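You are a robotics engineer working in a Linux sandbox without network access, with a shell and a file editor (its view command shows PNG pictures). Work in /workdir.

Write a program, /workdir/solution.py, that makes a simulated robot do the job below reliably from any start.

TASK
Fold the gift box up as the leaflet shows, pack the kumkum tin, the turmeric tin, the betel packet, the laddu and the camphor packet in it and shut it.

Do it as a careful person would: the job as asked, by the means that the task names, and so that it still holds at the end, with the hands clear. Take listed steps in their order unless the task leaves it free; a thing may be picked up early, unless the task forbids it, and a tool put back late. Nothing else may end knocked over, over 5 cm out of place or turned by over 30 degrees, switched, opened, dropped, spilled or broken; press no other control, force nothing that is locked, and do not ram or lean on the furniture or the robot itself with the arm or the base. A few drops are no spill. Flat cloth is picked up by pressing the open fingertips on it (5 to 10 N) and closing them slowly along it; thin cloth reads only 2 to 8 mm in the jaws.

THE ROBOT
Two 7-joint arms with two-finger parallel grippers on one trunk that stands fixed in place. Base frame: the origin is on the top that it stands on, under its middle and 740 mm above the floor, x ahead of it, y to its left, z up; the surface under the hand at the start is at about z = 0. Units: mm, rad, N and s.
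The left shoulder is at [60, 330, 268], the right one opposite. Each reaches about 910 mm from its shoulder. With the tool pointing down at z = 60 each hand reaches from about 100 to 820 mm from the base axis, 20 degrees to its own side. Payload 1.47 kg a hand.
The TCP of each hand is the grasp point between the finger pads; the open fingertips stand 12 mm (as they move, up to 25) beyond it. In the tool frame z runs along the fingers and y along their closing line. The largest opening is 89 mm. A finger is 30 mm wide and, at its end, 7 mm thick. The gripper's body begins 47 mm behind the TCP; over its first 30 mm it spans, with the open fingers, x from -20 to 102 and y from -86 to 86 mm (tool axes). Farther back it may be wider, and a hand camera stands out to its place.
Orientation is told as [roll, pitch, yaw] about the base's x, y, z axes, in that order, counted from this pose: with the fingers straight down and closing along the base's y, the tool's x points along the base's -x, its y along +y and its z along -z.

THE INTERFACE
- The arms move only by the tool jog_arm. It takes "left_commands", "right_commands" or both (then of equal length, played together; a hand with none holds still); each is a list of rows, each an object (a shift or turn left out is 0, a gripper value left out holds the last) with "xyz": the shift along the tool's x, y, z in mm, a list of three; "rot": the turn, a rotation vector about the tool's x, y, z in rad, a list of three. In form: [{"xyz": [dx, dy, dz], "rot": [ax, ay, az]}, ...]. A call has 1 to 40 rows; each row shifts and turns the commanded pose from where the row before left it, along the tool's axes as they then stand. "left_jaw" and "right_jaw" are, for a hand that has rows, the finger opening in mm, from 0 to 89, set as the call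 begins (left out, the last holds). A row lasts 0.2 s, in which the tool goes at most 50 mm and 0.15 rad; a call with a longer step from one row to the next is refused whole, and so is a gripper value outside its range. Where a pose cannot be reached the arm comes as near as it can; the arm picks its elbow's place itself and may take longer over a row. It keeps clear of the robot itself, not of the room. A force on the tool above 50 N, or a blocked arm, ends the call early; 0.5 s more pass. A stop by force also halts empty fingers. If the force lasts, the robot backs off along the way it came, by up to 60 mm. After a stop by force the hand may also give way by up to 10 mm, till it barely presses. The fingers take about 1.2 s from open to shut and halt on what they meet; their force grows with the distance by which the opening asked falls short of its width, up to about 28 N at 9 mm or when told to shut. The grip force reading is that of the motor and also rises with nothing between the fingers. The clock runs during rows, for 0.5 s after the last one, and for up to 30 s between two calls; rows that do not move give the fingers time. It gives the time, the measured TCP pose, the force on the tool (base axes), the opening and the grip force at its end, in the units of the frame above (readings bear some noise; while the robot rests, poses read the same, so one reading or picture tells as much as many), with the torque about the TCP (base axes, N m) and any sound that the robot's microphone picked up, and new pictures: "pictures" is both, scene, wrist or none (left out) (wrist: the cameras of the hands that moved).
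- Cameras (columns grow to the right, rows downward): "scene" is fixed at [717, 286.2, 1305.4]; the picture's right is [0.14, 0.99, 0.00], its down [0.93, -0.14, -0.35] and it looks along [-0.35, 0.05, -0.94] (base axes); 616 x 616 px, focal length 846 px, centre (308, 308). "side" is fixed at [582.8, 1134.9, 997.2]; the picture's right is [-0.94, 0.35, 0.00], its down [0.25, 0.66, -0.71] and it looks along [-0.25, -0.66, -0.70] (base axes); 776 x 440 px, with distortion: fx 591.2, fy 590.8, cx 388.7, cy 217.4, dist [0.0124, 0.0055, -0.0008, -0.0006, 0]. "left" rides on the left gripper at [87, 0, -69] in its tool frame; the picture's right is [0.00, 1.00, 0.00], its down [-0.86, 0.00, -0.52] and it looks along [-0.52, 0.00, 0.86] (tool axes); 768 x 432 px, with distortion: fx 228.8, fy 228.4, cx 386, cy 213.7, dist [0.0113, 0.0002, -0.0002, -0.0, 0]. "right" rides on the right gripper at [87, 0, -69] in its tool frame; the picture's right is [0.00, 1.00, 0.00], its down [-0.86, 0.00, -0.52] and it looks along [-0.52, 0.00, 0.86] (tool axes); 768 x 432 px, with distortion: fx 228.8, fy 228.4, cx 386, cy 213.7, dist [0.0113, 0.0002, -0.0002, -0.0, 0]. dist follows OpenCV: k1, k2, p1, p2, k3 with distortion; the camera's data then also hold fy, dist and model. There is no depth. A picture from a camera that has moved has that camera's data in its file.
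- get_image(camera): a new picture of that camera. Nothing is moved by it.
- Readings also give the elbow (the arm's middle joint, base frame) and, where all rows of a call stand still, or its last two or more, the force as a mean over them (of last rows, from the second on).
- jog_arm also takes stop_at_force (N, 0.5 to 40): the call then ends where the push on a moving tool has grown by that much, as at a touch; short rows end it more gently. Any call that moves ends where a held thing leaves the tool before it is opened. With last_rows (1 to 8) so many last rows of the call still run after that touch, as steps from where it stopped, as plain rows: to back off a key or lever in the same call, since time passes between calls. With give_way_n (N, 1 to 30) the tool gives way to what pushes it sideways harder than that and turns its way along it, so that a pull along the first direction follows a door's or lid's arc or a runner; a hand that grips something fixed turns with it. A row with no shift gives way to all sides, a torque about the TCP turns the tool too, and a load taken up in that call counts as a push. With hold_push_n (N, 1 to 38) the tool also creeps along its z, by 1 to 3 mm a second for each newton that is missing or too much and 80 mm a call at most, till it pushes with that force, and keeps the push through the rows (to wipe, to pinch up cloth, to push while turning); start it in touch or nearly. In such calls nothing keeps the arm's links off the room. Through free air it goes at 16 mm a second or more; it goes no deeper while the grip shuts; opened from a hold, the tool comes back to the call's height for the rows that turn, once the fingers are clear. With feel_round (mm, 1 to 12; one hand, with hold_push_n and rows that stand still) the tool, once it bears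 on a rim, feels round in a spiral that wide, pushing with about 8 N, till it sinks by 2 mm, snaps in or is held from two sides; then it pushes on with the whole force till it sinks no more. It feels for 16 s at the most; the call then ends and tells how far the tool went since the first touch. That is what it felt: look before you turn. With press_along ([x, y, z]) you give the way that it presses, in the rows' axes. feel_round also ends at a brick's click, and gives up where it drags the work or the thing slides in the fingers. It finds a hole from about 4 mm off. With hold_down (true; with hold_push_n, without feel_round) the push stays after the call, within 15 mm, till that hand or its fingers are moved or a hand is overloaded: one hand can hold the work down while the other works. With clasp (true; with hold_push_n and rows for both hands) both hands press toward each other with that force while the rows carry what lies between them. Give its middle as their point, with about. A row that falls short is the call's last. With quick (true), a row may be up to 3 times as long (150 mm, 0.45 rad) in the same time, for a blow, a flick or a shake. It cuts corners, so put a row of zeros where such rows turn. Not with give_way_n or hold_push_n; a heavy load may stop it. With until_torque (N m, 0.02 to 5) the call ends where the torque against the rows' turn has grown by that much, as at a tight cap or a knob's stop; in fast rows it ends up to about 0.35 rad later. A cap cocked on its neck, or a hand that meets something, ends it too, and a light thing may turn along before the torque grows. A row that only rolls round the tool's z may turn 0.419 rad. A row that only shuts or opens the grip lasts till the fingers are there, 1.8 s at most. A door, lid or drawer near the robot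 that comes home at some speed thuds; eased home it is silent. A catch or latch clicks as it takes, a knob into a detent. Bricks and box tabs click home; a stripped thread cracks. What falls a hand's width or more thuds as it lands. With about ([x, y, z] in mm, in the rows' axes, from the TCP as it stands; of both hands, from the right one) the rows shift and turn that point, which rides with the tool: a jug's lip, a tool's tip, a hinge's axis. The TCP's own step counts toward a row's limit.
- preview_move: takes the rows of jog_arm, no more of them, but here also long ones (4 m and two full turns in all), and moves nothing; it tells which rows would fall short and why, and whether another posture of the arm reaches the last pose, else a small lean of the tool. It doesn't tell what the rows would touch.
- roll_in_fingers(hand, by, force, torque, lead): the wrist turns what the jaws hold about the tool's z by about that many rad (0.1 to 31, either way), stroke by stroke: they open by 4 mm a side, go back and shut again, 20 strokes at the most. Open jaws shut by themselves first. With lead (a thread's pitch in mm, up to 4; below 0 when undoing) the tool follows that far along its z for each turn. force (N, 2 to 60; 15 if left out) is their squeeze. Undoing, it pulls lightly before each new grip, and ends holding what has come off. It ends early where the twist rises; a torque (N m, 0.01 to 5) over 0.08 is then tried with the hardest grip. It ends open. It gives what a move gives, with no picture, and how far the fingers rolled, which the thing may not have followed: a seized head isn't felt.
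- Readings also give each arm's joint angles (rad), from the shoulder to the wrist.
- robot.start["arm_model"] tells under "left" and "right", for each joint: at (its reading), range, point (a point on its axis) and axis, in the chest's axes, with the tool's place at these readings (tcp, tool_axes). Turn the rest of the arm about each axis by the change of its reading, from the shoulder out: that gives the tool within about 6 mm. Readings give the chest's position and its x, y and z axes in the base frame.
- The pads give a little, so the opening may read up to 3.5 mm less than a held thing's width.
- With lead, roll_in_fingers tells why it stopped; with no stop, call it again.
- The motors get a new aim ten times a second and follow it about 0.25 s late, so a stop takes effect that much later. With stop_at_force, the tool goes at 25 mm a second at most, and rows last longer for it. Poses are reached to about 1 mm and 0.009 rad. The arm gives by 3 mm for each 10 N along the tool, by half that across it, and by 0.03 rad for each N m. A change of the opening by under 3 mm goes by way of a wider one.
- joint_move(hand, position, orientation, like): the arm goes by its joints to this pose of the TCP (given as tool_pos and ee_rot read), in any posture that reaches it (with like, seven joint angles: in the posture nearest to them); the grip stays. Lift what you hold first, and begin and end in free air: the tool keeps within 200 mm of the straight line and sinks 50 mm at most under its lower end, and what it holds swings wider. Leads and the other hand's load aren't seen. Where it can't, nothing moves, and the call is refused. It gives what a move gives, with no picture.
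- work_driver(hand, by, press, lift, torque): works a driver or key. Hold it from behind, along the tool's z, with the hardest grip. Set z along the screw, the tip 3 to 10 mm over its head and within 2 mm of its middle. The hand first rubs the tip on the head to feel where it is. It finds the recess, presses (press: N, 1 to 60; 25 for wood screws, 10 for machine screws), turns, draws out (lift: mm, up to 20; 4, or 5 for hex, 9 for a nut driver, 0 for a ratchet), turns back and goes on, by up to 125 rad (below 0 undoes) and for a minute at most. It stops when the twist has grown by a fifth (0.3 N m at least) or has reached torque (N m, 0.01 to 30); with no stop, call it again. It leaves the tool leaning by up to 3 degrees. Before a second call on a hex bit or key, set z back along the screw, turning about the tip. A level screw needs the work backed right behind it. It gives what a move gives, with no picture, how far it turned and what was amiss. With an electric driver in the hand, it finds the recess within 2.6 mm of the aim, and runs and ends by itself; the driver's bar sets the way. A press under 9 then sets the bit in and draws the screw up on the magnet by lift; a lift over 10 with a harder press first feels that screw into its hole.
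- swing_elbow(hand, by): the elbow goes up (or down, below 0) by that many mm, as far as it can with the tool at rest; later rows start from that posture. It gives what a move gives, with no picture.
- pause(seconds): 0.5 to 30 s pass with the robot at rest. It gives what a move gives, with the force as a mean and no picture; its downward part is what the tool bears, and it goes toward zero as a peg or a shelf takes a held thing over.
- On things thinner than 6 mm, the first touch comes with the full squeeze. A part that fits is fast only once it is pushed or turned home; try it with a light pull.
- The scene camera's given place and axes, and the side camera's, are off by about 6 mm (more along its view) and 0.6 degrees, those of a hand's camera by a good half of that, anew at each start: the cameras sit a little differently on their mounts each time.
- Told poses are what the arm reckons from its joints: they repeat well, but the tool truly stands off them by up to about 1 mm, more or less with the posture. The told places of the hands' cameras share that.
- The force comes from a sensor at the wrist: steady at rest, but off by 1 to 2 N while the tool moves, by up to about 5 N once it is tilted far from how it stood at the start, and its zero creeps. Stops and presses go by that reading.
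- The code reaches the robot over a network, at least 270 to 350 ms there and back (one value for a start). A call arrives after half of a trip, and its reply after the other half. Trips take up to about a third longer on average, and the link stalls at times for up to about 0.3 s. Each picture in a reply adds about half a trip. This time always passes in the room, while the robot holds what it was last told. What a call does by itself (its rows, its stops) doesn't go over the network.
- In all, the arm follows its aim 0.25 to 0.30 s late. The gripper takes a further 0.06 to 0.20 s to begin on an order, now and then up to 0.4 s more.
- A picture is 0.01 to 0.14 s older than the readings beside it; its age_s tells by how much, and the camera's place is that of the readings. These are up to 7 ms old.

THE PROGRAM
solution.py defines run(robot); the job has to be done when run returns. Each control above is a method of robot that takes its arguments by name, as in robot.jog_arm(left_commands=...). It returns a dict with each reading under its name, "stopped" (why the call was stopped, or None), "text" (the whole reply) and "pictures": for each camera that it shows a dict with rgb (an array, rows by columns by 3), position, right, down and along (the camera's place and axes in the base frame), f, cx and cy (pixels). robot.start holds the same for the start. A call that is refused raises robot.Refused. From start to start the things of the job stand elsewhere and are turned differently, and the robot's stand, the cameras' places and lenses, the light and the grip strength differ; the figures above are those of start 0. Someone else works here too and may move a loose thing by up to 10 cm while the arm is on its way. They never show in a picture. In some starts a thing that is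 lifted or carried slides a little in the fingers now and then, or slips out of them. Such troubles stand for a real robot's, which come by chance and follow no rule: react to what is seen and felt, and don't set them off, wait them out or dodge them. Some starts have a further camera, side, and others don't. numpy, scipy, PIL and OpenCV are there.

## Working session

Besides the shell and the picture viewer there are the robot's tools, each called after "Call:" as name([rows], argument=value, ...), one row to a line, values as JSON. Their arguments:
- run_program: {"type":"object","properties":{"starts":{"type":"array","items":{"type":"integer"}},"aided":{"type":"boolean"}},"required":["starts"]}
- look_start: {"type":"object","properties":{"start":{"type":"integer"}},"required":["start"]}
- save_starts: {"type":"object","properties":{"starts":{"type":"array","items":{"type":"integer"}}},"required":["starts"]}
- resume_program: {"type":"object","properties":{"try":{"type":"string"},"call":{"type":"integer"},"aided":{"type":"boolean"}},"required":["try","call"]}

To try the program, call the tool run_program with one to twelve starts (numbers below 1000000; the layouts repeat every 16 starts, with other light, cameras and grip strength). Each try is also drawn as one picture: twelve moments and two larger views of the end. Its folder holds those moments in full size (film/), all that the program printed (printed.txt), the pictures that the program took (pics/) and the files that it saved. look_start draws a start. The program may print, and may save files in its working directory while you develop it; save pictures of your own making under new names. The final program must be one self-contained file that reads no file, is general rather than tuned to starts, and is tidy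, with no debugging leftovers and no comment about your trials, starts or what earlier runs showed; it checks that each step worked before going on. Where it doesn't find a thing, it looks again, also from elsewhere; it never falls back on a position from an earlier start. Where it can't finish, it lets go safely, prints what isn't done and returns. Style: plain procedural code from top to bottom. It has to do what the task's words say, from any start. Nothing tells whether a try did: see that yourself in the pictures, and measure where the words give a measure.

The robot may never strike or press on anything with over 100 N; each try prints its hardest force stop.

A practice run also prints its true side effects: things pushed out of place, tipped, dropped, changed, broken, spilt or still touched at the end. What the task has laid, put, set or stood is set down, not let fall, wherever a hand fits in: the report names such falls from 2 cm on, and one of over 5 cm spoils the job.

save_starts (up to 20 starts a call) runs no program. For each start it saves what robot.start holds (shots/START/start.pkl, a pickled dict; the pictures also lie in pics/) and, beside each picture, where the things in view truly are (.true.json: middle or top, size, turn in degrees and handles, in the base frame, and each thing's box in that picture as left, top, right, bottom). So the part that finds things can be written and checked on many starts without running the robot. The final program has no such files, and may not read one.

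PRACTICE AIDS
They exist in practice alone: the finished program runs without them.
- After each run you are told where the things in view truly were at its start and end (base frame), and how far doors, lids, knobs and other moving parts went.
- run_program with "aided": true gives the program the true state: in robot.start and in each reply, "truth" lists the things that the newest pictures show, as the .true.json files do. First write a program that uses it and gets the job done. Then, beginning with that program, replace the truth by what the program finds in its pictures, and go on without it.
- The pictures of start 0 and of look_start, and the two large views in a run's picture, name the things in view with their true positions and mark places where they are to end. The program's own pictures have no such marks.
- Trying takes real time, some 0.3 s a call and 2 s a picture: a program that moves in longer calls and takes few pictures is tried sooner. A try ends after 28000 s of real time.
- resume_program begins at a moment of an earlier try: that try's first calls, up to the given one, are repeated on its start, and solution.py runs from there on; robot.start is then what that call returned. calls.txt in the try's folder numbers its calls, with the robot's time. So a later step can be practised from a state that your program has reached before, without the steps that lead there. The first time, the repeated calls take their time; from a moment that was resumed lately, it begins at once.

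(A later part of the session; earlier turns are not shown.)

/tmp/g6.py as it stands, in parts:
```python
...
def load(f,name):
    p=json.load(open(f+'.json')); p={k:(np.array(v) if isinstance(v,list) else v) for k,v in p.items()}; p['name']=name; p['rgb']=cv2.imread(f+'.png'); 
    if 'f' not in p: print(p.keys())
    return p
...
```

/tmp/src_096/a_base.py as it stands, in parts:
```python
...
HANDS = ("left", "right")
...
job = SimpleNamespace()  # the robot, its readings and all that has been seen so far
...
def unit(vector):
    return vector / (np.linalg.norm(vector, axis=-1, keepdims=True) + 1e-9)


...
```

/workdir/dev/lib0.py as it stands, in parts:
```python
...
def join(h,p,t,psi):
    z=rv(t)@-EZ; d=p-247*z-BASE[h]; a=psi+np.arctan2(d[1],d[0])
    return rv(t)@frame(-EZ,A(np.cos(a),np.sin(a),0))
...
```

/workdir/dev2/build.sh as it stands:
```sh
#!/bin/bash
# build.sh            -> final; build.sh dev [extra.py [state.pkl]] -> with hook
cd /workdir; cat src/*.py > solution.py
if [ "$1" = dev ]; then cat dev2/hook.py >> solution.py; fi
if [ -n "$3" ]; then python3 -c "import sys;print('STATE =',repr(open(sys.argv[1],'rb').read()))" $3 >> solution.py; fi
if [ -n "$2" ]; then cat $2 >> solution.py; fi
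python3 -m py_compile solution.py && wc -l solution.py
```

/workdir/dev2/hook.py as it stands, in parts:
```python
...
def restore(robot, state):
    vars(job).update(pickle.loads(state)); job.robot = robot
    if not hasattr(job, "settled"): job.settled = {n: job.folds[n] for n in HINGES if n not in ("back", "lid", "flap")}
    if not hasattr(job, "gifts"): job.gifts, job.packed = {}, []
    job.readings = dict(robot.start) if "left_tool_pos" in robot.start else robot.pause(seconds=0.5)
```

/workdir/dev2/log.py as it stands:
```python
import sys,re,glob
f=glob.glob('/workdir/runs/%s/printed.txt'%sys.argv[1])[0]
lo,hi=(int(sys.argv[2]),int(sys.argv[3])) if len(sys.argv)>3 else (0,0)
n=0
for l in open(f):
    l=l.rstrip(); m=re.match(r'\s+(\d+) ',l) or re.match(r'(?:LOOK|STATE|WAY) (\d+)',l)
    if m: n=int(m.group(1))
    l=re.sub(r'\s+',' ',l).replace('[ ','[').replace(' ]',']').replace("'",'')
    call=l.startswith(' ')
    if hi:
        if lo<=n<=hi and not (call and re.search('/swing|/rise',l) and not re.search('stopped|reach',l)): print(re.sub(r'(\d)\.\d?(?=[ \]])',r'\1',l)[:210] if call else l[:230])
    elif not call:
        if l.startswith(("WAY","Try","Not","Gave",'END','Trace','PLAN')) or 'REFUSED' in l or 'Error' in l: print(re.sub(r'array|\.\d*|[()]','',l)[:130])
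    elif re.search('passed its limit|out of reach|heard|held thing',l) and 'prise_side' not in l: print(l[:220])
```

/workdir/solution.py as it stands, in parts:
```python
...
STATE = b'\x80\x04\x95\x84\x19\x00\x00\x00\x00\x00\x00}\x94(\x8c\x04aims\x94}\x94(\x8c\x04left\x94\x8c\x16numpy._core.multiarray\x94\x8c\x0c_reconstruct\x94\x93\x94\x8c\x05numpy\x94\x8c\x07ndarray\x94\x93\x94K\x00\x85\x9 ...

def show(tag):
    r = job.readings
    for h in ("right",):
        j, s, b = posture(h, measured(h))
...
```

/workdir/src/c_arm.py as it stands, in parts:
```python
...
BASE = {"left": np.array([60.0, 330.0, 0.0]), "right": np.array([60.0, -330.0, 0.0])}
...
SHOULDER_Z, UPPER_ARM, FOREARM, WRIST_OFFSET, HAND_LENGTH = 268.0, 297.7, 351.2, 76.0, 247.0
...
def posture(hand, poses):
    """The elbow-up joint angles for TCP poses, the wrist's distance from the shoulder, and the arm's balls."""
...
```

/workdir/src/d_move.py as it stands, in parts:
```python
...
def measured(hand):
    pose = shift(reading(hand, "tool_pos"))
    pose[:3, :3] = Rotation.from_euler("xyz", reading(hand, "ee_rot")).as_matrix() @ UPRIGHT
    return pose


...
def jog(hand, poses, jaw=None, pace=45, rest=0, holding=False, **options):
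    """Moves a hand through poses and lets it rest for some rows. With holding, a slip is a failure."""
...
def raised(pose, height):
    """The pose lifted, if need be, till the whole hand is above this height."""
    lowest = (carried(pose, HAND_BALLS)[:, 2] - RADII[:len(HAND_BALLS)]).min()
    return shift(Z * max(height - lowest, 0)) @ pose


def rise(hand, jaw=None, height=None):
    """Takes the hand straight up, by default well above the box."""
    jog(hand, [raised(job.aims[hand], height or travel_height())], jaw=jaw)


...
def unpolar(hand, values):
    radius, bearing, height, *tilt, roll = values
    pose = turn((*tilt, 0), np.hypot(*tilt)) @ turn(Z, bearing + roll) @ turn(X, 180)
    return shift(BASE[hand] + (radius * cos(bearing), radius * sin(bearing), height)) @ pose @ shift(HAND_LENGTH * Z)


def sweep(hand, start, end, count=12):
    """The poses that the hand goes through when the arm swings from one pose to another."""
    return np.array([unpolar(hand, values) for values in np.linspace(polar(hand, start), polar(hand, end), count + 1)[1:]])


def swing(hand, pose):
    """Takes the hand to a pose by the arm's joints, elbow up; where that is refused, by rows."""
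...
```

Call:
resume_program(try="105_start100", call=80)

```text
start 100: the program ran to its end; ended at 187 s after 14 calls; force stops 0; side effects: none; picture: runs/106_start100/film.png
truly, at the start (base frame, mm): gift box middle [232.0, 244.0, 2.0], turned 166.0 degrees; kumkum tin middle [235.0, 559.0, 19.0], turned 68.0 degrees; gift box inside top [232.0, 243.0, 3.0], turned 166.0 degrees; turmeric tin middle [244.0, 641.0, 19.0], turned 72.0 degrees; betel packet middle [82.0, 588.0, 19.0], turned 80.0 degrees; laddu middle [165.0, 615.0, 24.0], turned 76.0 degrees; camphor packet middle [96.0, 674.0, 19.0], turned 84.0 degrees; gift box leaflet middle [516.0, 175.0, 133.0], turned -98.0 degrees; gift box left lid wing middle [303.0, 45.0, 2.0], turned to 0.0 degrees (shut 90.0, open 0.0); purple felt board middle [165.0, 615.0, 5.0], turned 78.0 degrees; gift box left back ear middle [334.0, 128.0, 2.0], turned to 0.0 degrees (shut 90.0, open 0.0); gift box left side middle [356.0, 214.0, 2.0], turned to 0.0 degrees (shut 90.0, open 0.0); gift box lid middle [191.0, 75.0, 2.0], turned to -0.0 degrees (shut 90.0, open 0.0); gift box back wall middle [211.0, 157.0, 2.0], turned to -0.0 degrees (shut 90.0, open 0.0); gift box lid flap middle [172.0, -3.0, 2.0], turned to 0.0 degrees (shut 90.0, open 0.0); gift box left front ear middle [377.0, 302.0, 2.0], turned to -0.0 degrees (shut 90.0, open 0.0)
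truly, at the end (base frame, mm): gift box middle [373.0, -242.0, 2.0], turned -147.0 degrees; kumkum tin middle [235.0, 559.0, 19.0], turned 68.0 degrees; gift box inside top [374.0, -243.0, 3.0], turned -147.0 degrees; turmeric tin middle [244.0, 641.0, 19.0], turned 72.0 degrees; betel packet middle [82.0, 588.0, 19.0], turned 80.0 degrees; laddu middle [165.0, 615.0, 24.0], turned 76.0 degrees; camphor packet middle [96.0, 674.0, 19.0], turned 84.0 degrees; gift box left side middle [468.0, -180.0, 25.0], turned to 64.0 degrees (shut 90.0, open 0.0); gift box left back ear middle [516.0, -255.0, 25.0], turned to 0.2 degrees (shut 90.0, open 0.0); gift box left front ear middle [419.0, -105.0, 24.0], turned to 0.1 degrees (shut 90.0, open 0.0); gift box back wall middle [422.0, -317.0, 2.0], turned to -0.0 degrees (shut 90.0, open 0.0); gift box front wall middle [324.0, -166.0, 2.0], turned to 0.1 degrees (shut 90.0, open 0.0); gift box wall top middle [309.0, -142.0, 2.0], turned to 0.0 degrees (shut 90.0, open 0.0); gift box left lid wing middle [567.0, -327.0, 2.0], turned to 0.0 degrees (shut 90.0, open 0.0); gift box inner wall middle [293.0, -118.0, 2.0], turned to 0.0 degrees (shut 90.0, open 0.0); gift box lid middle [468.0, -388.0, 2.0], turned to -0.0 degrees (shut 90.0, open 0.0)
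truly, parts that move: gift box left lid wing turns from 90 (shut) to 0 (open) degrees: 0 at the start, 0 to 0 on the way, 0 at the end; gift box left back ear turns from 90 (shut) to 0 (open) degrees: 0 at the start, 0 to 0.3 on the way, 0.2 at the end; gift box left side turns from 90 (shut) to 0 (open) degrees: 0 at the start, 0 to 117.1 on the way, 64 at the end; gift box lid turns from 90 (shut) to 0 (open) degrees: -0 at the start, -0.1 to -0 on the way, -0 at the end; gift box back wall turns from 90 (shut) to 0 (open) degrees: -0 at the start, -0.1 to 0.3 on the way, -0 at the end; gift box lid flap turns from 90 (shut) to 0 (open) degrees: 0 at the start, 0 to 0 on the way, 0 at the end; gift box left front ear turns from 90 (shut) to 0 (open) degrees: -0 at the start, -0 to 0.1 on the way, 0.1 at the end; gift box inner wall turns from 90 (shut) to 0 (open) degrees: -0 at the start, -0 to -0 on the way, 0 at the end
swung joints [  6.7   0.1  12.6 133.3   0.3  46.7  76.5] elbow [ 110. -313.  561.] | model [ 19.3   0.1   0.  133.2   0.4  46.8  76.5] [ 110.1 -312.4  560.9] [170.3 207.4 102.7  73.9]
time_s: 185.9
left_tool_pos: [236.8, 507.2, 329.4]
left_ee_rot: [0.004, 0.002, 2.582]
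left_contact_force: [0.2, 0.1, -0.1]
left_moment: [-0.02, 0.03, 0.0]
left_grip_width: 69.2
left_gripper_force: 0.0
elbow joints [  6.7   0.1  12.6 133.3   0.3  46.7  76.5] elbow [ 110. -313.  561.] | model [ 19.3   0.1   0.  133.2   0.4  46.7  76.5] [ 110.  -312.5  560.9] [170.2 207.4 102.7  73.9]
time_s: 187.1
left_tool_pos: [236.8, 507.2, 329.4]
left_ee_rot: [0.004, 0.002, 2.582]
left_contact_force: [0.2, 0.1, -0.1]
left_moment: [-0.02, 0.03, 0.0]
left_grip_width: 69.2
left_gripper_force: 0.1
elbow joints [  6.7   0.1  12.6 133.3   0.3  46.7  76.5] elbow [ 110. -313.  561.] | model [ 19.3   0.1   0.  133.2   0.4  46.7  76.5] [ 110.  -312.5  560.9] [170.2 207.4 102.7  73.9]
{'left': {'at': [-1.4865, -0.26581, -0.05585, 2.11447, -0.01484, 1.29242, 1.60518], 'range': [[-3.05433, 3.05433], [-2.02458, 2.05949], [-3.05433, 3.05433], [-0.05236, 3.15905], [-3.05433, 3.05433], [-1.65806, 3.10669], [-3.05433, 3.05433]], 'point': [[60.0, 330.0, 0.0], [60.0, 330.0, 0.0], [53.5, 253.3, 282.7], [54.9, 303.9, 296.5], [65.8, 654.4, 277.0], [65.8, 654.4, 277.0], [68.4, 730.4, 180.0]], 'axis': [[0.0, 0.0, -1.0], [-0.9964, 0.0842, 0.0], [0.0221, 0.2618, -0.9649], [-0.9994, 0.0304, -0.0147], [-0.0332, -0.961, 0.2746], [-0.9994, 0.0344, -0.0004], [-0.0004, -0.0002, 1.0]], 'slides': [False, False, False, False, False, False, False], 'tcp': [68.5, 730.4, 30.2], 'tool_axes': [[-1.0, 0.0001, -0.0004], [0.0001, 1.0, 0.0002], [0.0004, 0.0002, -1.0]]}, 'right': {'at': [0.51365, 0.18291, 0.21712, 1.65789, -0.03962, 1.30603, -2.40314], 'range': [[-3.05433, 3.05433], [-2.02458, 2.05949], [-3.05433, 3.05433], [-0.05236, 3.15905], [-3.05433, 3.05433], [-1.65806, 3.10669], [-3.05433, 3.05433]], 'point': [[60.0, -330.0, 0.0], [60.0, -330.0, 0.0], [106.4, -303.8, 288.1], [144.8, -269.2, 278.8], [406.5, -35.5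, 263.7], [406.5, -35.5, 263.7], [462.6, 15.6, 166.6]], 'axis': [[0.0, 0.0, 1.0], [-0.4913, 0.871, 0.0], [0.1584, 0.0894, 0.9833], [-0.6642, 0.7465, 0.0392], [0.714, 0.6491, -0.2624], [-0.6725, 0.7401, 0.001], [-0.0013, 0.0002, -1.0]], 'slides': [False, False, False, False, False, False, False], 'tcp': [462.4, 15.6, 16.8], 'tool_axes': [[-1.0, 0.0009, 0.0013], [0.0009, 1.0, 0.0002], [-0.0013, 0.0002, -1.0]]}}
END 14 187s
```

```bash
cd /workdir; grep "joints\|stopped" runs/106_start100/printed.txt | cut -c1-230
```

```text
start joints [ 14.1   3.7   6.  129.1  -0.6  47.2  77.5] elbow [ 128.1 -307.   557. ] | model [ 20.1   3.7   0.  129.1  -0.2  47.2  77.1] [ 126.8 -305.6  557.1] [171.6 207.4  88.9  81.1]
pinched joints [ 19.   12.3   0.4 136.9  -0.4  30.9  77.2] elbow [ 167.  -293.1  543.1] | model [ 19.4  12.3   0.  136.9  -0.3  30.9  77.1] [ 167.1 -292.3  543.2] [122.8 207.4 102.7  94.2]
lean 7 joints [ 17.1   9.3   1.9 143.9   4.1  20.3  72.3] elbow [ 154.1 -299.1  549. ] | model [ 19.1   9.2   0.  143.9   4.8  20.4  71.9] [ 153.2 -297.8  548.9] [ 91.3 207.4 110.3  88.4]
lean 14 joints [ 13.8   7.6   6.1 150.   14.3   9.5  63. ] elbow [ 146.  -302.9  552.1] | model [ 20.4   7.4   0.  149.8  17.5  10.4  60.6] [ 144.2 -298.7  551.8] [ 61.1 207.4 118.3  88.1]
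lean 21 joints [ -2.3   8.7  27.6 152.8  46.   -1.5  35.4] elbow [ 151.  -309.1  551. ] | model [ 25.4   7.3   0.  152.6  49.3   2.6  33.9] [ 140.8 -291.6  552. ] [ 37.9 201.8 126.3  98. ]
lean 28 joints [-45.7  27.4  73.2 153.8  60.5 -22.8  12.6] elbow [ 200.1 -401.   520.9] | model [ 26.4   9.1   0.  143.8 117.2   5.6 -32.8] [ 148.  -286.4  549. ] [ 46.8 200.3 130.1 103.8]
back joints [  7.3  12.5  11.7 136.8  -4.4  31.1  79.9] elbow [ 170.9 -305.   543. ] | model [ 19.3  12.2   0.  136.8   0.5  31.1  76.3] [ 166.9 -292.5  543.3] [123.2 207.4 102.5  93.9]
up joints [  6.7   0.2  12.7 133.5   0.3  46.2  76.5] elbow [ 111.  -312.1  560.9] | model [ 19.3   0.2   0.  133.5   0.3  46.1  76.5] [ 110.3 -312.4  560.9] [168.4 207.4 102.9  74. ]
swung joints [  6.7   0.1  12.6 133.3   0.3  46.7  76.5] elbow [ 110. -313.  561.] | model [ 19.3   0.1   0.  133.2   0.4  46.8  76.5] [ 110.1 -312.4  560.9] [170.3 207.4 102.7  73.9]
elbow joints [  6.7   0.1  12.6 133.3   0.3  46.7  76.5] elbow [ 110. -313.  561.] | model [ 19.3   0.1   0.  133.2   0.4  46.7  76.5] [ 110.  -312.5  560.9] [170.2 207.4 102.7  73.9]
elbow joints [  6.7   0.1  12.6 133.3   0.3  46.7  76.5] elbow [ 110. -313.  561.] | model [ 19.3   0.1   0.  133.2   0.4  46.7  76.5] [ 110.  -312.5  560.9] [170.2 207.4 102.7  73.9]
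```

```bash
cd /workdir; cat > /tmp/x3.py <<'E'

def show(tag, h):
    r = job.readings
    j, s, b = posture(h, measured(h))
    print("EXP", tag, "joints", np.degrees(r[h + "_joint angles"]).round(), "model", j.round(), "span %.0f dev %.0f" % (s, np.linalg.norm(np.array(r[h + "_elbow"]) - b[-3])))
def main(robot):
    restore(robot, STATE); job.readings = robot.pause(seconds=0.5)
    job.aims = {h: measured(h) for h in HANDS}; job.spot = np.array([381.5, -241.9, 212.8])
    h = "left"
    for radius, z in ((400, 18), (330, 18), (290, 18), (250, 18), (290, 110), (250, 110)):
        P = lambda roll, radius=radius: unpolar(h, (radius, -10, HAND_LENGTH + z + 20, 0, 0, roll))
        swing(h, raised(P(0), 100)); jog(h, [P(0)]); show("r%d z%d start" % (radius, z), h)
        try:
            for roll in (60, 120, 145, 165, 60, -60, -120, -145, -165, -60):
                jog(h, sweep(h, job.aims[h], P(roll)))
                if abs(roll) > 100: show("  roll %d" % roll, h)
        except Stuck as e: print("EXP", e)
        show("  end", h); rise(h)
E
dev2/build.sh dev /tmp/x3.py runs/105_start100/state_55.pkl; python3 - <<'E'
import pickle,glob
exec(''.join(open(f).read() for f in sorted(glob.glob('/workdir/src/*.py'))))
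np.set_printoptions(precision=0,suppress=True,linewidth=200)
R=pickle.load(open('/workdir/dev2/rooms.pkl','rb'))
for i in range(16):
    r=R[i]; print(i,[r['walls']-BASE[h]@r['room_axes'] for h in HANDS])
E
```

```text
2039 solution.py
0 [array([ 736.,  685.,  679., 2000.]), array([ 269.,  218., 1146., 2467.])]
1 [array([ 689.,  676.,  781., 2000.]), array([ 230.,  201., 1240., 2475.])]
2 [array([1137.,  635.,  358., 2000.]), array([ 477.,  624., 1018., 2012.])]
3 [array([1800.,  235.,  230., 2467.]), array([1333.,  702.,  697., 2000.])]
4 [array([ 839.,  620.,  581., 2000.]), array([ 179.,  620., 1241., 2000.])]
5 [array([ 249.,  429., 1151., 2000.]), array([ 909.,  429.,  491., 2000.])]
6 [array([1343.,  214.,  697., 2467.]), array([1810.,  680.,  230., 2000.])]
7 [array([1143.,  627.,  272., 2000.]), array([ 483.,  627.,  932., 2000.])]
8 [array([ 692.,  683.,  768., 2000.]), array([ 226.,  216., 1234., 2467.])]
9 [array([ 435.,  410.,  890., 2012.]), array([1095.,  422.,  230., 2000.])]
10 [array([1815.,  216.,  230., 2467.]), array([1348.,  682.,  697., 2000.])]
11 [array([ 620.,  652.,  900., 2000.]), array([1087.,  185.,  433., 2467.])]
12 [array([ 695.,  682.,  785., 2000.]), array([ 220.,  224., 1260., 2458.])]
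13 [array([ 697.,  659.,  763., 2000.]), array([ 230.,  192., 1230., 2467.])]
14 [array([ 231.,  400., 1229., 2000.]), array([ 891.,  400.,  569., 2000.])]
15 [array([ 179.,  355., 1166., 2000.]), array([ 839.,  355.,  506., 2000.])]
```

Call:
resume_program(try="105_start100", call=80)

```text
start 100: the program ran to its end; ended at 435 s after 79 calls; force stops 0; side effects: none; picture: runs/107_start100/film.png
truly, at the start (base frame, mm): gift box middle [232.0, 244.0, 2.0], turned 166.0 degrees; kumkum tin middle [235.0, 559.0, 19.0], turned 68.0 degrees; gift box inside top [232.0, 243.0, 3.0], turned 166.0 degrees; turmeric tin middle [244.0, 641.0, 19.0], turned 72.0 degrees; betel packet middle [82.0, 588.0, 19.0], turned 80.0 degrees; laddu middle [165.0, 615.0, 24.0], turned 76.0 degrees; camphor packet middle [96.0, 674.0, 19.0], turned 84.0 degrees; gift box leaflet middle [516.0, 175.0, 133.0], turned -98.0 degrees; gift box left lid wing middle [303.0, 45.0, 2.0], turned to 0.0 degrees (shut 90.0, open 0.0); purple felt board middle [165.0, 615.0, 5.0], turned 78.0 degrees; gift box left back ear middle [334.0, 128.0, 2.0], turned to 0.0 degrees (shut 90.0, open 0.0); gift box left side middle [356.0, 214.0, 2.0], turned to 0.0 degrees (shut 90.0, open 0.0); gift box lid middle [191.0, 75.0, 2.0], turned to -0.0 degrees (shut 90.0, open 0.0); gift box back wall middle [211.0, 157.0, 2.0], turned to -0.0 degrees (shut 90.0, open 0.0); gift box lid flap middle [172.0, -3.0, 2.0], turned to 0.0 degrees (shut 90.0, open 0.0); gift box left front ear middle [377.0, 302.0, 2.0], turned to -0.0 degrees (shut 90.0, open 0.0)
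truly, at the end (base frame, mm): gift box middle [381.0, -241.0, 2.0], turned -147.0 degrees; kumkum tin middle [235.0, 559.0, 19.0], turned 68.0 degrees; gift box inside top [382.0, -242.0, 3.0], turned -147.0 degrees; turmeric tin middle [244.0, 641.0, 19.0], turned 72.0 degrees; betel packet middle [82.0, 588.0, 19.0], turned 80.0 degrees; laddu middle [165.0, 615.0, 24.0], turned 76.0 degrees; camphor packet middle [96.0, 674.0, 19.0], turned 84.0 degrees; gift box left side middle [475.0, -179.0, 24.0], turned to 62.4 degrees (shut 90.0, open 0.0); gift box left back ear middle [524.0, -254.0, 24.0], turned to 0.2 degrees (shut 90.0, open 0.0); gift box left front ear middle [426.0, -104.0, 24.0], turned to 0.1 degrees (shut 90.0, open 0.0); gift box back wall middle [430.0, -316.0, 2.0], turned to -0.0 degrees (shut 90.0, open 0.0); gift box front wall middle [331.0, -166.0, 2.0], turned to 0.0 degrees (shut 90.0, open 0.0); gift box wall top middle [316.0, -142.0, 2.0], turned to 0.0 degrees (shut 90.0, open 0.0); gift box left lid wing middle [575.0, -326.0, 2.0], turned to 0.0 degrees (shut 90.0, open 0.0); gift box inner wall middle [300.0, -118.0, 2.0], turned to 0.0 degrees (shut 90.0, open 0.0); gift box lid middle [476.0, -387.0, 2.0], turned to -0.0 degrees (shut 90.0, open 0.0)
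truly, parts that move: gift box left lid wing turns from 90 (shut) to 0 (open) degrees: 0 at the start, 0 to 0 on the way, 0 at the end; gift box left back ear turns from 90 (shut) to 0 (open) degrees: 0 at the start, 0 to 0.2 on the way, 0.2 at the end; gift box left side turns from 90 (shut) to 0 (open) degrees: 0 at the start, 0 to 62.4 on the way, 62.4 at the end; gift box lid turns from 90 (shut) to 0 (open) degrees: -0 at the start, -0 to -0 on the way, -0 at the end; gift box back wall turns from 90 (shut) to 0 (open) degrees: -0 at the start, -0 to -0 on the way, -0 at the end; gift box lid flap turns from 90 (shut) to 0 (open) degrees: 0 at the start, 0 to 0 on the way, 0 at the end; gift box left front ear turns from 90 (shut) to 0 (open) degrees: -0 at the start, -0 to 0.1 on the way, 0.1 at the end; gift box front wall turns from 90 (shut) to 0 (open) degrees: 0 at the start, 0 to 0 on the way, 0 at the end
[-0.5  0.1 -0.2] w 69.2 g 0.1 
EXP   roll -165 joints [  40.  -32.  -31.  160.  -21.   50. -149.] model [  10.  -28.   -0.  160.    0.   47. -165.] span 240 dev 82
  65 390s l run/main tip [-252.5 -458.   110.7] F [-0.5  0.2  0. ] w 69.2 g 0.1 
EXP   end joints [ 20. -28. -10. 160.  -6.  48. -55.] model [ 10. -28.  -0. 160.   0.  48. -60.] span 241 dev 25
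  66 391s l main/rise tip [-252.3 -458.   114.9] F [-0.8  0.  -0.1] w 69.2 g 0.2 
  67 393s l main/swing tip [-223.3 -485.5  110.8] F [-0.6  0.4  0.2] w 69.2 g 0.1 
  68 394s l run/main tip [-223.4 -485.3  110.9] F [-0.7  0.1  0. ] w 69.2 g 0.1 
EXP r250 z110 start joints [  9. -39.   1. 167.   1.  51.  -1.] model [ 10. -39.  -0. 167.  -0.  51.  -0.] span 204 dev 4
  69 397s l run/main tip [-223.1 -484.5  111.8] F [-0.8  0.4  0.2] w 69.2 g 0.0 
  70 400s l run/main tip [-223.  -485.1  111.1] F [-0.8  0.3  0.2] w 69.2 g 0.0 
EXP   roll 120 joints [-15. -42.  27. 166.  22.  55. 103.] model [ 10. -39.  -0. 167.   0.  52. 120.] span 206 dev 91
  71 404s l run/main tip [-222.9 -484.8  110.9] F [-0.7  0.1  0.1] w 69.2 g 0.1 
EXP   roll 145 joints [-19. -44.  31. 166.  26.  56. 125.] model [ 10. -39.  -0. 167.   0.  51. 145.] span 206 dev 108
  72 407s l run/main tip [-222.6 -484.9  111. ] F [-0.8  0.3  0.2] w 69.2 g 0.0 
EXP   roll 165 joints [-23. -45.  35. 166.  29.  57. 142.] model [ 10. -39.  -0. 167.   0.  52. 165.] span 205 dev 125
  73 413s l run/main tip [-222.5 -485.3  110.6] F [-0.6  0.  -0.1] w 69.2 g 0.0 
  74 419s l run/main tip [-222.9 -485.1  111. ] F [-0.5 -0.  -0.1] w 69.2 g 0.1 
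  75 422s l run/main tip [-223.2 -484.9  111.4] F [-0.7 -0.   0.3] w 69.2 g 0.1 
EXP   roll -120 joints [  33.  -42.  -25.  167.  -21.   54. -104.] model [  10.  -39.   -0.  167.    0.   52. -120.] span 206 dev 84
  76 425s l run/main tip [-223.1 -485.   110.7] F [-0.8  0.1  0. ] w 69.2 g 0.2 
EXP   roll -145 joints [  38.  -43.  -30.  166.  -25.   56. -125.] model [  10.  -39.   -0.  167.    0.   51. -145.] span 205 dev 105
  77 428s l run/main tip [-222.9 -485.4  110.7] F [-0.5 -0.3  0.1] w 69.2 g 0.0 
EXP   roll -165 joints [  42.  -45.  -34.  166.  -28.   57. -143.] model [  10.  -39.   -0.  167.    0.   52. -165.] span 205 dev 121
  78 434s l run/main tip [-222.9 -485.3  111.1] F [-0.7 -0.   0.2] w 69.2 g 0.1 
EXP   end joints [ 21. -39. -12. 167. -10.  52. -52.] model [ 10. -39.  -0. 167.  -0.  52. -60.] span 206 dev 37
  79 435s l main/rise tip [-223.  -485.2  114.7] F [-0.8  0.1  0.1] w 69.2 g 0.0 
END 79 435s
```

```bash
cd /workdir; grep "EXP" runs/107_start100/printed.txt | cut -c5-170
```

```text
r400 z18 start joints [  7.   8.   3. 144.  -1.  28.   0.] model [ 10.   8.   0. 144.   0.  28.  -0.] span 324 dev 2
  roll 120 joints [ 19.   8.  -9. 144.   3.  28. 118.] model [ 10.   8.   0. 144.   0.  28. 120.] span 325 dev 7
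  roll 145 joints [ 22.   9. -12. 144.   4.  28. 142.] model [ 10.   8.   0. 144.   0.  28. 144.] span 324 dev 10
  roll 165 joints [ 25.   9. -14. 144.   5.  28. 162.] model [ 10.   8.   0. 144.   0.  28. 165.] span 324 dev 12
  roll -120 joints [  -6.    9.   16.  144.   -5.   28. -116.] model [  10.    8.    0.  144.   -0.   28. -120.] span 324 dev 13
  roll -145 joints [  -9.    9.   19.  144.   -6.   28. -140.] model [  10.    8.    0.  144.   -0.   28. -145.] span 323 dev 15
  roll -165 joints [ -12.    9.   21.  144.   -7.   28. -160.] model [  10.    8.    0.  144.   -0.   28. -165.] span 323 dev 18
  end joints [ -0.   8.  10. 144.  -3.  28. -58.] model [ 10.   8.   0. 144.  -0.  28. -60.] span 324 dev 8
r330 z18 start joints [ 10.  -3.   1. 158.  -0.  25.   0.] model [ 10.  -3.  -0. 158.  -0.  25.  -0.] span 254 dev 1
  roll 120 joints [  5.  -2.   5. 158.   1.  25. 120.] model [ 10.  -2.  -0. 158.   0.  25. 120.] span 255 dev 1
  roll 145 joints [  4.  -3.   6. 158.   1.  25. 144.] model [ 10.  -2.  -0. 158.   0.  25. 145.] span 255 dev 1
  roll 165 joints [  3.  -3.   7. 158.   1.  25. 164.] model [ 10.  -3.  -0. 158.  -0.  25. 165.] span 254 dev 2
  roll -120 joints [  13.   -3.   -3.  158.    0.   25. -120.] model [  10.   -3.   -0.  158.    0.   25. -120.] span 254 dev 1
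  roll -145 joints [  14.   -3.   -4.  158.    0.   25. -145.] model [  10.   -3.   -0.  158.    0.   25. -145.] span 254 dev 1
  roll -165 joints [  14.   -3.   -4.  158.    0.   25. -165.] model [  10.   -2.   -0.  158.    0.   25. -165.] span 255 dev 1
  end joints [ 10.  -2.  -0. 158.  -0.  25. -60.] model [ 10.  -2.  -0. 158.  -0.  25. -60.] span 255 dev 0
r290 z18 start joints [  9. -10.   1. 165.   0.  24.  -0.] model [ 10. -10.  -0. 165.  -0.  24.   0.] span 215 dev 0
  roll 120 joints [ -6. -10.  18. 165.   7.  24. 115.] model [ 10. -10.  -0. 165.  -0.  24. 120.] span 215 dev 16
  roll 145 joints [ -9. -10.  21. 165.   9.  24. 138.] model [ 10. -10.  -0. 165.   0.  24. 144.] span 214 dev 19
  roll 165 joints [-12. -10.  25. 165.  10.  25. 158.] model [ 10. -10.  -0. 165.   0.  24. 165.] span 215 dev 22
  roll -120 joints [  23.  -10.  -14.  165.   -6.   25. -116.] model [  10.  -10.   -0.  165.   -0.   25. -120.] span 215 dev 13
  roll -145 joints [  26.  -10.  -18.  165.   -8.   24. -140.] model [  10.  -10.   -0.  165.   -0.   24. -145.] span 215 dev 16
  roll -165 joints [  29.  -10.  -21.  165.   -9.   25. -159.] model [  10.  -10.   -0.  165.   -0.   24. -165.] span 215 dev 19
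  end joints [ 15.  -9.  -6. 165.  -3.  24. -58.] model [ 10.  -9.  -0. 165.  -0.  24. -60.] span 215 dev 5
r250 z18 start joints [ 10. -18.   0. 173.   0.  25.  -0.] model [ 10. -18.  -0. 173.  -0.  25.  -0.] span 176 dev 1
  roll 120 joints [ -9. -19.  25. 173.  19.  26. 107.] model [ 10. -18.  -0. 173.   0.  25. 120.] span 174 dev 38
  roll 145 joints [-13. -20.  30. 173.  23.  26. 130.] model [ 10. -18.  -0. 173.   0.  25. 145.] span 174 dev 47
  roll 165 joints [-17. -20.  35. 172.  26.  27. 148.] model [ 10. -18.  -0. 173.  -0.  24. 165.] span 173 dev 54
  roll -120 joints [  28.  -19.  -23.  173.  -17.   26. -109.] model [  10.  -18.   -0.  173.   -0.   25. -120.] span 175 dev 34
  roll -145 joints [  32.  -19.  -28.  173.  -21.   26. -131.] model [  10.  -18.   -0.  173.   -0.   25. -144.] span 174 dev 42
  roll -165 joints [  35.  -20.  -32.  172.  -24.   27. -149.] model [  10.  -18.   -0.  173.   -0.   25. -164.] span 174 dev 50
  end joints [ 18. -18. -10. 173.  -8.  25. -54.] model [ 10. -18.  -0. 173.  -0.  25. -59.] span 176 dev 15
r290 z110 start joints [ 10. -28.   0. 160.   0.  47.  -1.] model [ 10. -28.  -0. 160.   0.  47.  -0.] span 240 dev 0
  roll 120 joints [-13. -30.  24. 160.  16.  49. 108.] model [ 10. -28.  -0. 161.  -0.  47. 120.] span 240 dev 61
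  roll 145 joints [-17. -31.  29. 160.  19.  50. 130.] model [ 10. -28.  -0. 161.  -0.  47. 145.] span 239 dev 75
  roll 165 joints [-21. -32.  33. 160.  22.  51. 148.] model [ 10. -28.  -0. 160.  -0.  48. 165.] span 241 dev 87
  roll -120 joints [  31.  -30.  -22.  160.  -15.   48. -108.] model [  10.  -28.   -0.  161.   -0.   47. -120.] span 239 dev 57
  roll -145 joints [  36.  -31.  -27.  160.  -18.   50. -131.] model [  10.  -28.   -0.  160.    0.   48. -145.] span 241 dev 70
  roll -165 joints [  40.  -32.  -31.  160.  -21.   50. -149.] model [  10.  -28.   -0.  160.    0.   47. -165.] span 240 dev 82
  end joints [ 20. -28. -10. 160.  -6.  48. -55.] model [ 10. -28.  -0. 160.   0.  48. -60.] span 241 dev 25
r250 z110 start joints [  9. -39.   1. 167.   1.  51.  -1.] model [ 10. -39.  -0. 167.  -0.  51.  -0.] span 204 dev 4
  roll 120 joints [-15. -42.  27. 166.  22.  55. 103.] model [ 10. -39.  -0. 167.   0.  52. 120.] span 206 dev 91
  roll 145 joints [-19. -44.  31. 166.  26.  56. 125.] model [ 10. -39.  -0. 167.   0.  51. 145.] span 206 dev 108
  roll 165 joints [-23. -45.  35. 166.  29.  57. 142.] model [ 10. -39.  -0. 167.   0.  52. 165.] span 205 dev 125
  roll -120 joints [  33.  -42.  -25.  167.  -21.   54. -104.] model [  10.  -39.   -0.  167.    0.   52. -120.] span 206 dev 84
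  roll -145 joints [  38.  -43.  -30.  166.  -25.   56. -125.] model [  10.  -39.   -0.  167.    0.   51. -145.] span 205 dev 105
  roll -165 joints [  42.  -45.  -34.  166.  -28.   57. -143.] model [  10.  -39.   -0.  167.    0.   52. -165.] span 205 dev 121
  end joints [ 21. -39. -12. 167. -10.  52. -52.] model [ 10. -39.  -0. 167.  -0.  52. -60.] span 206 dev 37
```

```bash
cd /workdir; cat > /tmp/x3.py <<'E'

def show(tag, h):
    r = job.readings
    j, s, b = posture(h, measured(h)); out = unit(b[-4] - b[-3])
    print("EXP", tag, "joints", np.degrees(r[h + "_joint angles"]).round(), "model", j.round(), "span %.0f out %.0f" % (s, (np.array(r[h + "_elbow"]) - b[-3]) @ out))
def main(robot):
    restore(robot, STATE); job.readings = robot.pause(seconds=0.5)
    job.aims = {h: measured(h) for h in HANDS}; job.spot = np.array([381.5, -241.9, 212.8])
    h = "left"
    for radius, z in ((500, 150), (400, 60), (300, 130)):
        P = lambda roll, tx=0, ty=0: unpolar(h, (radius, 10, HAND_LENGTH + z, tx, ty, roll))
        swing(h, raised(P(0), 100)); jog(h, [P(0)])
        for tx, ty, roll in ((0, 0, 150), (0, 0, -150), (40, 0, 0), (40, 0, 100), (40, 0, -100), (-40, 0, 0), (30, 30, 0), (30, -30, 0), (-30, -30, 0)):
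            try: jog(h, [*sweep(h, job.aims[h], P(0)), *sweep(h, P(0), P(roll, tx, ty))])
            except Stuck as e: print("EXP", e)
            show("r%d %s" % (radius, (tx, ty, roll)), h)
        jog(h, sweep(h, job.aims[h], P(0))); rise(h)
    globals()["DEV"].verbose = False
E
dev2/build.sh dev /tmp/x3.py runs/105_start100/state_55.pkl; python3 dev2/log.py 105_start105 | cut -c1-170 | tail -32;  python3 dev2/log.py 105_start105 350 404 | cut -c1-170
```

```text
2039 solution.py
WAY 121 fold_ear room 50 {hand: left, dislike: 0, s: -1, t: -1, facing: 1}
WAY 142 fold_ear room 18 {hand: right, dislike: 0, s: 1, t: 1, facing: -1}
PLAN lift 0 room 42 cpu 3 right, side, -1, -1, 7, [230, 10, 78], [320, 10, 56]
WAY 165 fold_ear room 32 {hand: right, dislike: 0, s: -1, t: 1, facing: 1}
PLAN lift 0 room 44 cpu 3 right, side, 1, -1, 11, [322, -0, 50], [292, 29, -24]
WAY 188 tip_forward room 41 {hand: right, dislike: 0, s: 1, facing: 1}
WAY 200 fold_front room 24 {hand: right, dislike: 0, s: 1}
 236 459s r fold_front/click_front tip [60.5 -60.1 6.8] F [3.3 -2. -0.2] w 10.0 g 7.1 heard: click, click
WAY 247 tip_back room 16 {hand: right, dislike: 0, s: 1}
WAY 260 fold_wing room 28 {hand: right, dislike: 0, s: -1, sideways: 1}
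PLAN lift 0 room 35 cpu 10 right, front, 0, -1, 4, [291, 20, -25], [261, -9, -10]
WAY 307 fold_wing room 35 {hand: right, dislike: 0, s: 1, sideways: 0}
WAY 343 fold_flap room 36 {hand: right, dislike: 0, s: 1}
WAY 372 pack_gift room 81 {hand: left, dislike: 0, gift: kumkum tin, facing: -1}
WAY 393 pack_gift room 106 {hand: left, dislike: 0, gift: turmeric tin, facing: -1}
Trying again, as the box has been moved
WAY 429 pack_gift room 99 {hand: left, dislike: 0, gift: turmeric tin, facing: 1}
Trying again, as the box has been moved
WAY 465 pack_gift room 109 {hand: right, dislike: 0, gift: turmeric tin, facing: 1}
Trying again, as the box has been moved
WAY 504 pack_gift room 93 {hand: right, dislike: 0, gift: turmeric tin, facing: -1}
Trying again, as the box has been moved
WAY 537 pack_gift room 27 {hand: left, dislike: 12, gift: turmeric tin, facing: -1}
WAY 561 pack_gift room 52 {hand: right, dislike: 0, gift: betel packet, facing: -1}
WAY 583 pack_gift room 37 {hand: right, dislike: 0, gift: laddu, facing: -1}
 594 1094s r pack_gift/take_gently tip [-103.3 -487.4 16.1] F [0.3 0.6 0.6] w 35.2 g 2.3 stopped in row 3 (right hand): the held thing left the tool;
 596 1098s r pack_gift/take_gently tip [-103.9 -487.6 15.3] F [0.4 0.7 0.3] w 35.2 g 2.6 stopped in row 3 (right hand): the held thing left the tool;
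WAY 609 pack_gift room 76 {hand: right, dislike: 0, gift: camphor packet, facing: -1}
PLAN lift 0 room 35 cpu 2 right, front, 0, -1, 4, [263, 226, 12], [308, 226, 4]
WAY 642 shut_lid room 32 {hand: left, dislike: 0}
WAY 665 press_lid room 66 {hand: left, dislike: 0, facing: 0, 1}
END 670 1240s
 350 673s l fold_flap/raise_lid tip [-57 8 190] F [-1 1 0] w 49 g 0.6
 351 674s l fold_flap/raise_lid tip [-57 38 182] F [-0 0 0] w 49 g 0.1
 352 677s l raise_lid/pinch tip [-57 64 179] F [-0 1 0] w 3 g 25.2
 353 682s l do_steps/fold_flap tip [-57 214 70] F [-1 1 1] w 2 g 25.3
 354 684s l do_steps/fold_flap tip [-58 180 129] F [-0 1 1] w 3 g 25.1
 355 685s l do_steps/fold_flap tip [-57 180 129] F [-0 0 -0] w 30 g 0.1
 356 686s l do_steps/fold_flap tip [-57 165 187] F [-0 0 -0] w 30 g 0.1
 358 689s r fold_flap/let_go tip [50 -60 20] F [-0 0 -0] w 36 g 0.0
LOOK 362 [s, r, l] [261.7 -5.8 -10.9] share 0.97 hits 493 cpu 1.0 fr=90 to=78 in=101 ba=39 li=4 fl=61 s+=91 w+=93 e++=85 e+-=87 s-=92 w-=95 e-+=86 e--=87
LOOK 368 kumkum tin [177.7 -222.6 -14.] score 0.62
LOOK 368 turmeric tin [183.5 -306.2 3.] score 0.89
LOOK 368 betel packet [341.1 -234.6 88.] score 1.75
LOOK 368 laddu [260.5 -271.6 -14.] score 1.23
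LOOK 368 camphor packet [335.8 -323.1 93.] score 1.45
STATE 368 700s
LOOK 372 [s, l] [260.4 -6.5 -10.7] share 0.92 hits 307 cpu 0.3 fr=91 to=78 in=101 ba=38 li=4 fl=66 s+=91 w+=93 e++=85 e+-=89 s-=93 w-=94 e-+=85 e--=88
WAY 372 pack_gift room 81 {hand: left, dislike: 0, gift: kumkum tin, facing: -1}
 375 714s l pack_gift/reach_gift tip [-40 -227 87] F [-0 0 0] w 52 g 0.1
LOOK 377 kumkum tin [183.2 -225.7 3.] score 1.05
 378 716s l pack_gift/reach_gift tip [-34 -229 56] F [-0 0 -0] w 48 g 0.0
 379 719s l reach_gift/lower tip [-34 -229 16] F [-0 0 -0] w 48 g 0.1
 380 721s l pack_gift/take_gently tip [-35 -229 15] F [-0 0 -0] w 36 g 4.2
 381 723s l pack_gift/take_gently tip [-35 -229 15] F [-0 0 -0] w 36 g 15.3
 382 729s l pack_gift/carry tip [-53 27 68] F [-0 0 0] w 36 g 15.0
LOOK 384 [s, l] [260.5 -5.6 -10.6] share 0.89 hits 228 cpu 0.2 fr=90 to=78 in=101 ba=38 li=4 fl=66 s+=90 w+=93 e++=85 e+-=88 s-=93 w-=93 e-+=85 e--=88
 385 731s l pack_gift/set_down tip [-54 27 61] F [-0 0 0] w 36 g 15.8
 386 735s l set_down/lower tip [-53 27 15] F [-0 0 0] w 36 g 15.3
 387 737s l pack_gift/set_down tip [-53 27 11] F [-0 0 0] w 36 g 15 stopped in row 7 (left hand): the force on the tool changed
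 388 738s l pack_gift/set_down tip [-53 27 12] F [-0 0 0] w 43 g 0.0
 389 740s l pack_gift/set_down tip [-53 27 42] F [-0 0 0] w 43 g 0.1
STATE 390 742s
LOOK 393 [s, l] [259.7 -7. -10.8] share 0.88 hits 282 cpu 0.3 fr=91 to=78 in=101 ba=37 li=4 fl=67 s+=90 w+=94 e++=85 e+-=90 s-=93 w-=92 e-+=85 e--=90
WAY 393 pack_gift room 106 {hand: left, dislike: 0, gift: turmeric tin, facing: -1}
 396 752s l pack_gift/reach_gift tip [-18 -307 90] F [-0 0 -0] w 53 g 0.1
LOOK 398 turmeric tin [184.5 -306.9 0.] score 1.00
 399 755s l pack_gift/reach_gift tip [-17 -308 59] F [-0 0 -0] w 49 g 0.1
 400 758s l reach_gift/lower tip [-17 -308 18] F [-0 0 -0] w 49 g 0.1
 401 760s l pack_gift/take_gently tip [-17 -308 17] F [-0 0 -0] w 36 g 7.8
 402 761s l pack_gift/take_gently tip [-17 -308 17] F [-0 0 -0] w 36 g 16.3
 403 768s l pack_gift/carry tip [54 26 69] F [-0 0 0] w 36 g 16.2
```

Call:
resume_program(try="105_start100", call=80)

```text
start 100: the program ran to its end; ended at 405 s after 46 calls; force stops 0; side effects: none; picture: runs/108_start100/film.png
truly, at the start (base frame, mm): gift box middle [232.0, 244.0, 2.0], turned 166.0 degrees; kumkum tin middle [235.0, 559.0, 19.0], turned 68.0 degrees; gift box inside top [232.0, 243.0, 3.0], turned 166.0 degrees; turmeric tin middle [244.0, 641.0, 19.0], turned 72.0 degrees; betel packet middle [82.0, 588.0, 19.0], turned 80.0 degrees; laddu middle [165.0, 615.0, 24.0], turned 76.0 degrees; camphor packet middle [96.0, 674.0, 19.0], turned 84.0 degrees; gift box leaflet middle [516.0, 175.0, 133.0], turned -98.0 degrees; gift box left lid wing middle [303.0, 45.0, 2.0], turned to 0.0 degrees (shut 90.0, open 0.0); purple felt board middle [165.0, 615.0, 5.0], turned 78.0 degrees; gift box left back ear middle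 [334.0, 128.0, 2.0], turned to 0.0 degrees (shut 90.0, open 0.0); gift box left side middle [356.0, 214.0, 2.0], turned to 0.0 degrees (shut 90.0, open 0.0); gift box lid middle [191.0, 75.0, 2.0], turned to -0.0 degrees (shut 90.0, open 0.0); gift box back wall middle [211.0, 157.0, 2.0], turned to -0.0 degrees (shut 90.0, open 0.0); gift box lid flap middle [172.0, -3.0, 2.0], turned to 0.0 degrees (shut 90.0, open 0.0); gift box left front ear middle [377.0, 302.0, 2.0], turned to -0.0 degrees (shut 90.0, open 0.0)
truly, at the end (base frame, mm): gift box middle [304.0, -282.0, 2.0], turned -126.0 degrees; kumkum tin middle [235.0, 559.0, 19.0], turned 68.0 degrees; gift box inside top [305.0, -283.0, 3.0], turned -126.0 degrees; turmeric tin middle [244.0, 641.0, 19.0], turned 72.0 degrees; betel packet middle [82.0, 588.0, 19.0], turned 80.0 degrees; laddu middle [165.0, 615.0, 24.0], turned 76.0 degrees; camphor packet middle [96.0, 674.0, 19.0], turned 84.0 degrees; gift box left back ear middle [445.0, -241.0, 22.0], turned to 0.2 degrees (shut 90.0, open 0.0); gift box left side middle [373.0, -188.0, 22.0], turned to 53.6 degrees (shut 90.0, open 0.0); gift box left lid wing middle [515.0, -294.0, 2.0], turned to 0.0 degrees (shut 90.0, open 0.0); gift box left front ear middle [300.0, -135.0, 22.0], turned to -0.8 degrees (shut 90.0, open 0.0); gift box back wall middle [376.0, -336.0, 2.0], turned to 0.0 degrees (shut 90.0, open 0.0); gift box lid middle [444.0, -386.0, 2.0], turned to -0.0 degrees (shut 90.0, open 0.0); gift box lid flap middle [509.0, -433.0, 2.0], turned to 0.0 degrees (shut 90.0, open 0.0); gift box front wall middle [231.0, -229.0, 2.0], turned to -0.1 degrees (shut 90.0, open 0.0); gift box leaflet middle [293.0, 97.0, 133.0], turned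 -73.0 degrees
truly, parts that move: gift box left lid wing turns from 90 (shut) to 0 (open) degrees: 0 at the start, 0 to 0 on the way, 0 at the end; gift box left back ear turns from 90 (shut) to 0 (open) degrees: 0 at the start, 0 to 0.2 on the way, 0.2 at the end; gift box left side turns from 90 (shut) to 0 (open) degrees: 0 at the start, 0 to 62.4 on the way, 53.6 at the end; gift box lid turns from 90 (shut) to 0 (open) degrees: -0 at the start, -0 to -0 on the way, -0 at the end; gift box back wall turns from 90 (shut) to 0 (open) degrees: -0 at the start, -0 to 0.1 on the way, 0 at the end; gift box lid flap turns from 90 (shut) to 0 (open) degrees: 0 at the start, 0 to 0 on the way, 0 at the end; gift box left front ear turns from 90 (shut) to 0 (open) degrees: -0 at the start, -1 to 0.1 on the way, -0.8 at the end; gift box front wall turns from 90 (shut) to 0 (open) degrees: 0 at the start, -0.1 to 0 on the way, -0.1 at the end
 [-408.4 -500.5   42. ] F [-0.2  0.2  0.1] w 69.2 g 0.0 
  31 325s l main/rise tip [-407.6 -500.4  116.1] F [-0.6  0.4  0.1] w 69.2 g 0.2 
  32 326s l main/swing tip [-316.5 -538.9  110.9] F [-0.3  0.2  0.2] w 69.2 g 0.0 
  33 328s l run/main tip [-316.3 -539.   111.5] F [-0.3  0.4  0. ] w 69.2 g 0.0 
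  34 336s l run/main tip [-316.  -539.   110.8] F [-0.3  0.4  0.1] w 69.2 g 0.0 
EXP r300 (0, 0, 150) joints [-37. -28.  28. 158.  17.  49. 137.] model [-10. -25.  -0. 159.   0.  47. 150.] span 249 out -67
  35 345s l run/main tip [-316.1 -538.7  111.6] F [-0.5  0.3  0. ] w 69.2 g 0.1 
  36 347s l run/main tip [-316.  -538.7  111.3] F [-0.3  0.2  0. ] w 69.2 g 0.0 
EXP r300 (0, 0, -150) joints [  18.  -29.  -29.  158.  -18.   49. -136.] model [ -10.  -26.   -0.  159.   -0.   47. -150.] span 248 out 69
  37 355s l run/main tip [-408.8 -681.6  173.2] F [0.  0.4 0.6] w 69.2 g 0.0 
EXP r300 (40, 0, 0) joints [-32. -26.  13. 156. -48.  45.  24.] model [-17. -25.  -0. 156. -53.  50.  28.] span 265 out -32
  38 364s l run/main tip [-408.5 -683.1  173.4] F [0.  0.2 0.4] w 69.2 g 0.0 
EXP r300 (40, 0, 100) joints [-54. -32.  35. 158. -33.  38. 113.] model [-17. -25.  -0. 156. -53.  50. 128.] span 265 out -95
  39 372s l run/main tip [-381.4 -639.1  138.7] F [ 0.1 -0.1  0.3] w 69.2 g 0.1 
  40 375s l run/main tip [-409.4 -682.3  172.7] F [-0.3  0.5  0.3] w 69.2 g 0.0 
EXP r300 (40, 0, -100) joints [-14. -25.  -4. 156. -55.  51. -71.] model [-18. -25.  -0. 156. -53.  49. -72.] span 264 out 9
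  41 383s l run/main tip [-223.4 -395.7  172.2] F [-1.   0.4 -0.7] w 69.2 g 0.0 
EXP r300 (-40, 0, 0) joints [ 10. -28. -14. 156.  39.  60. -16.] model [ -6. -27.  -0. 155.  45.  65. -21.] span 266 out 38
  42 389s l run/main tip [-278.8 -713.9  180.5] F [-0.6  0.5  0.5] w 69.2 g 0.0 
EXP r300 (30, 30, 0) joints [-21. -28.   9. 154. -32.  80.   9.] model [-11. -27.  -0. 154. -34.  83.  12.] span 275 out -23
  43 394s l run/main tip [-491.5 -576.3  180.2] F [0.1 0.3 0.3] w 69.2 g 0.0 
EXP r300 (30, -30, 0) joints [-54. -20.  29. 154. -58.   6.  44.] model [-23. -17.  -0. 152. -72.  16.  53.] span 282 out -50
  44 400s l run/main tip [-352.9 -363.3  181. ] F [-0.8  0.3  0. ] w 69.2 g 0.0 
EXP r300 (-30, -30, 0) joints [ 24. -23. -21. 156.  56.  23. -36.] model [  1. -22.  -0. 154.  65.  31. -42.] span 271 out 45
  45 403s l run/main tip [-315.9 -539.4  111.6] F [-0.5 -0.   0.1] w 69.2 g 0.1 
  46 404s l main/rise tip [-315.6 -539.1  115.7] F [-0.7  0.1 -0.1] w 69.2 g 0.1 
END 46 404s
```

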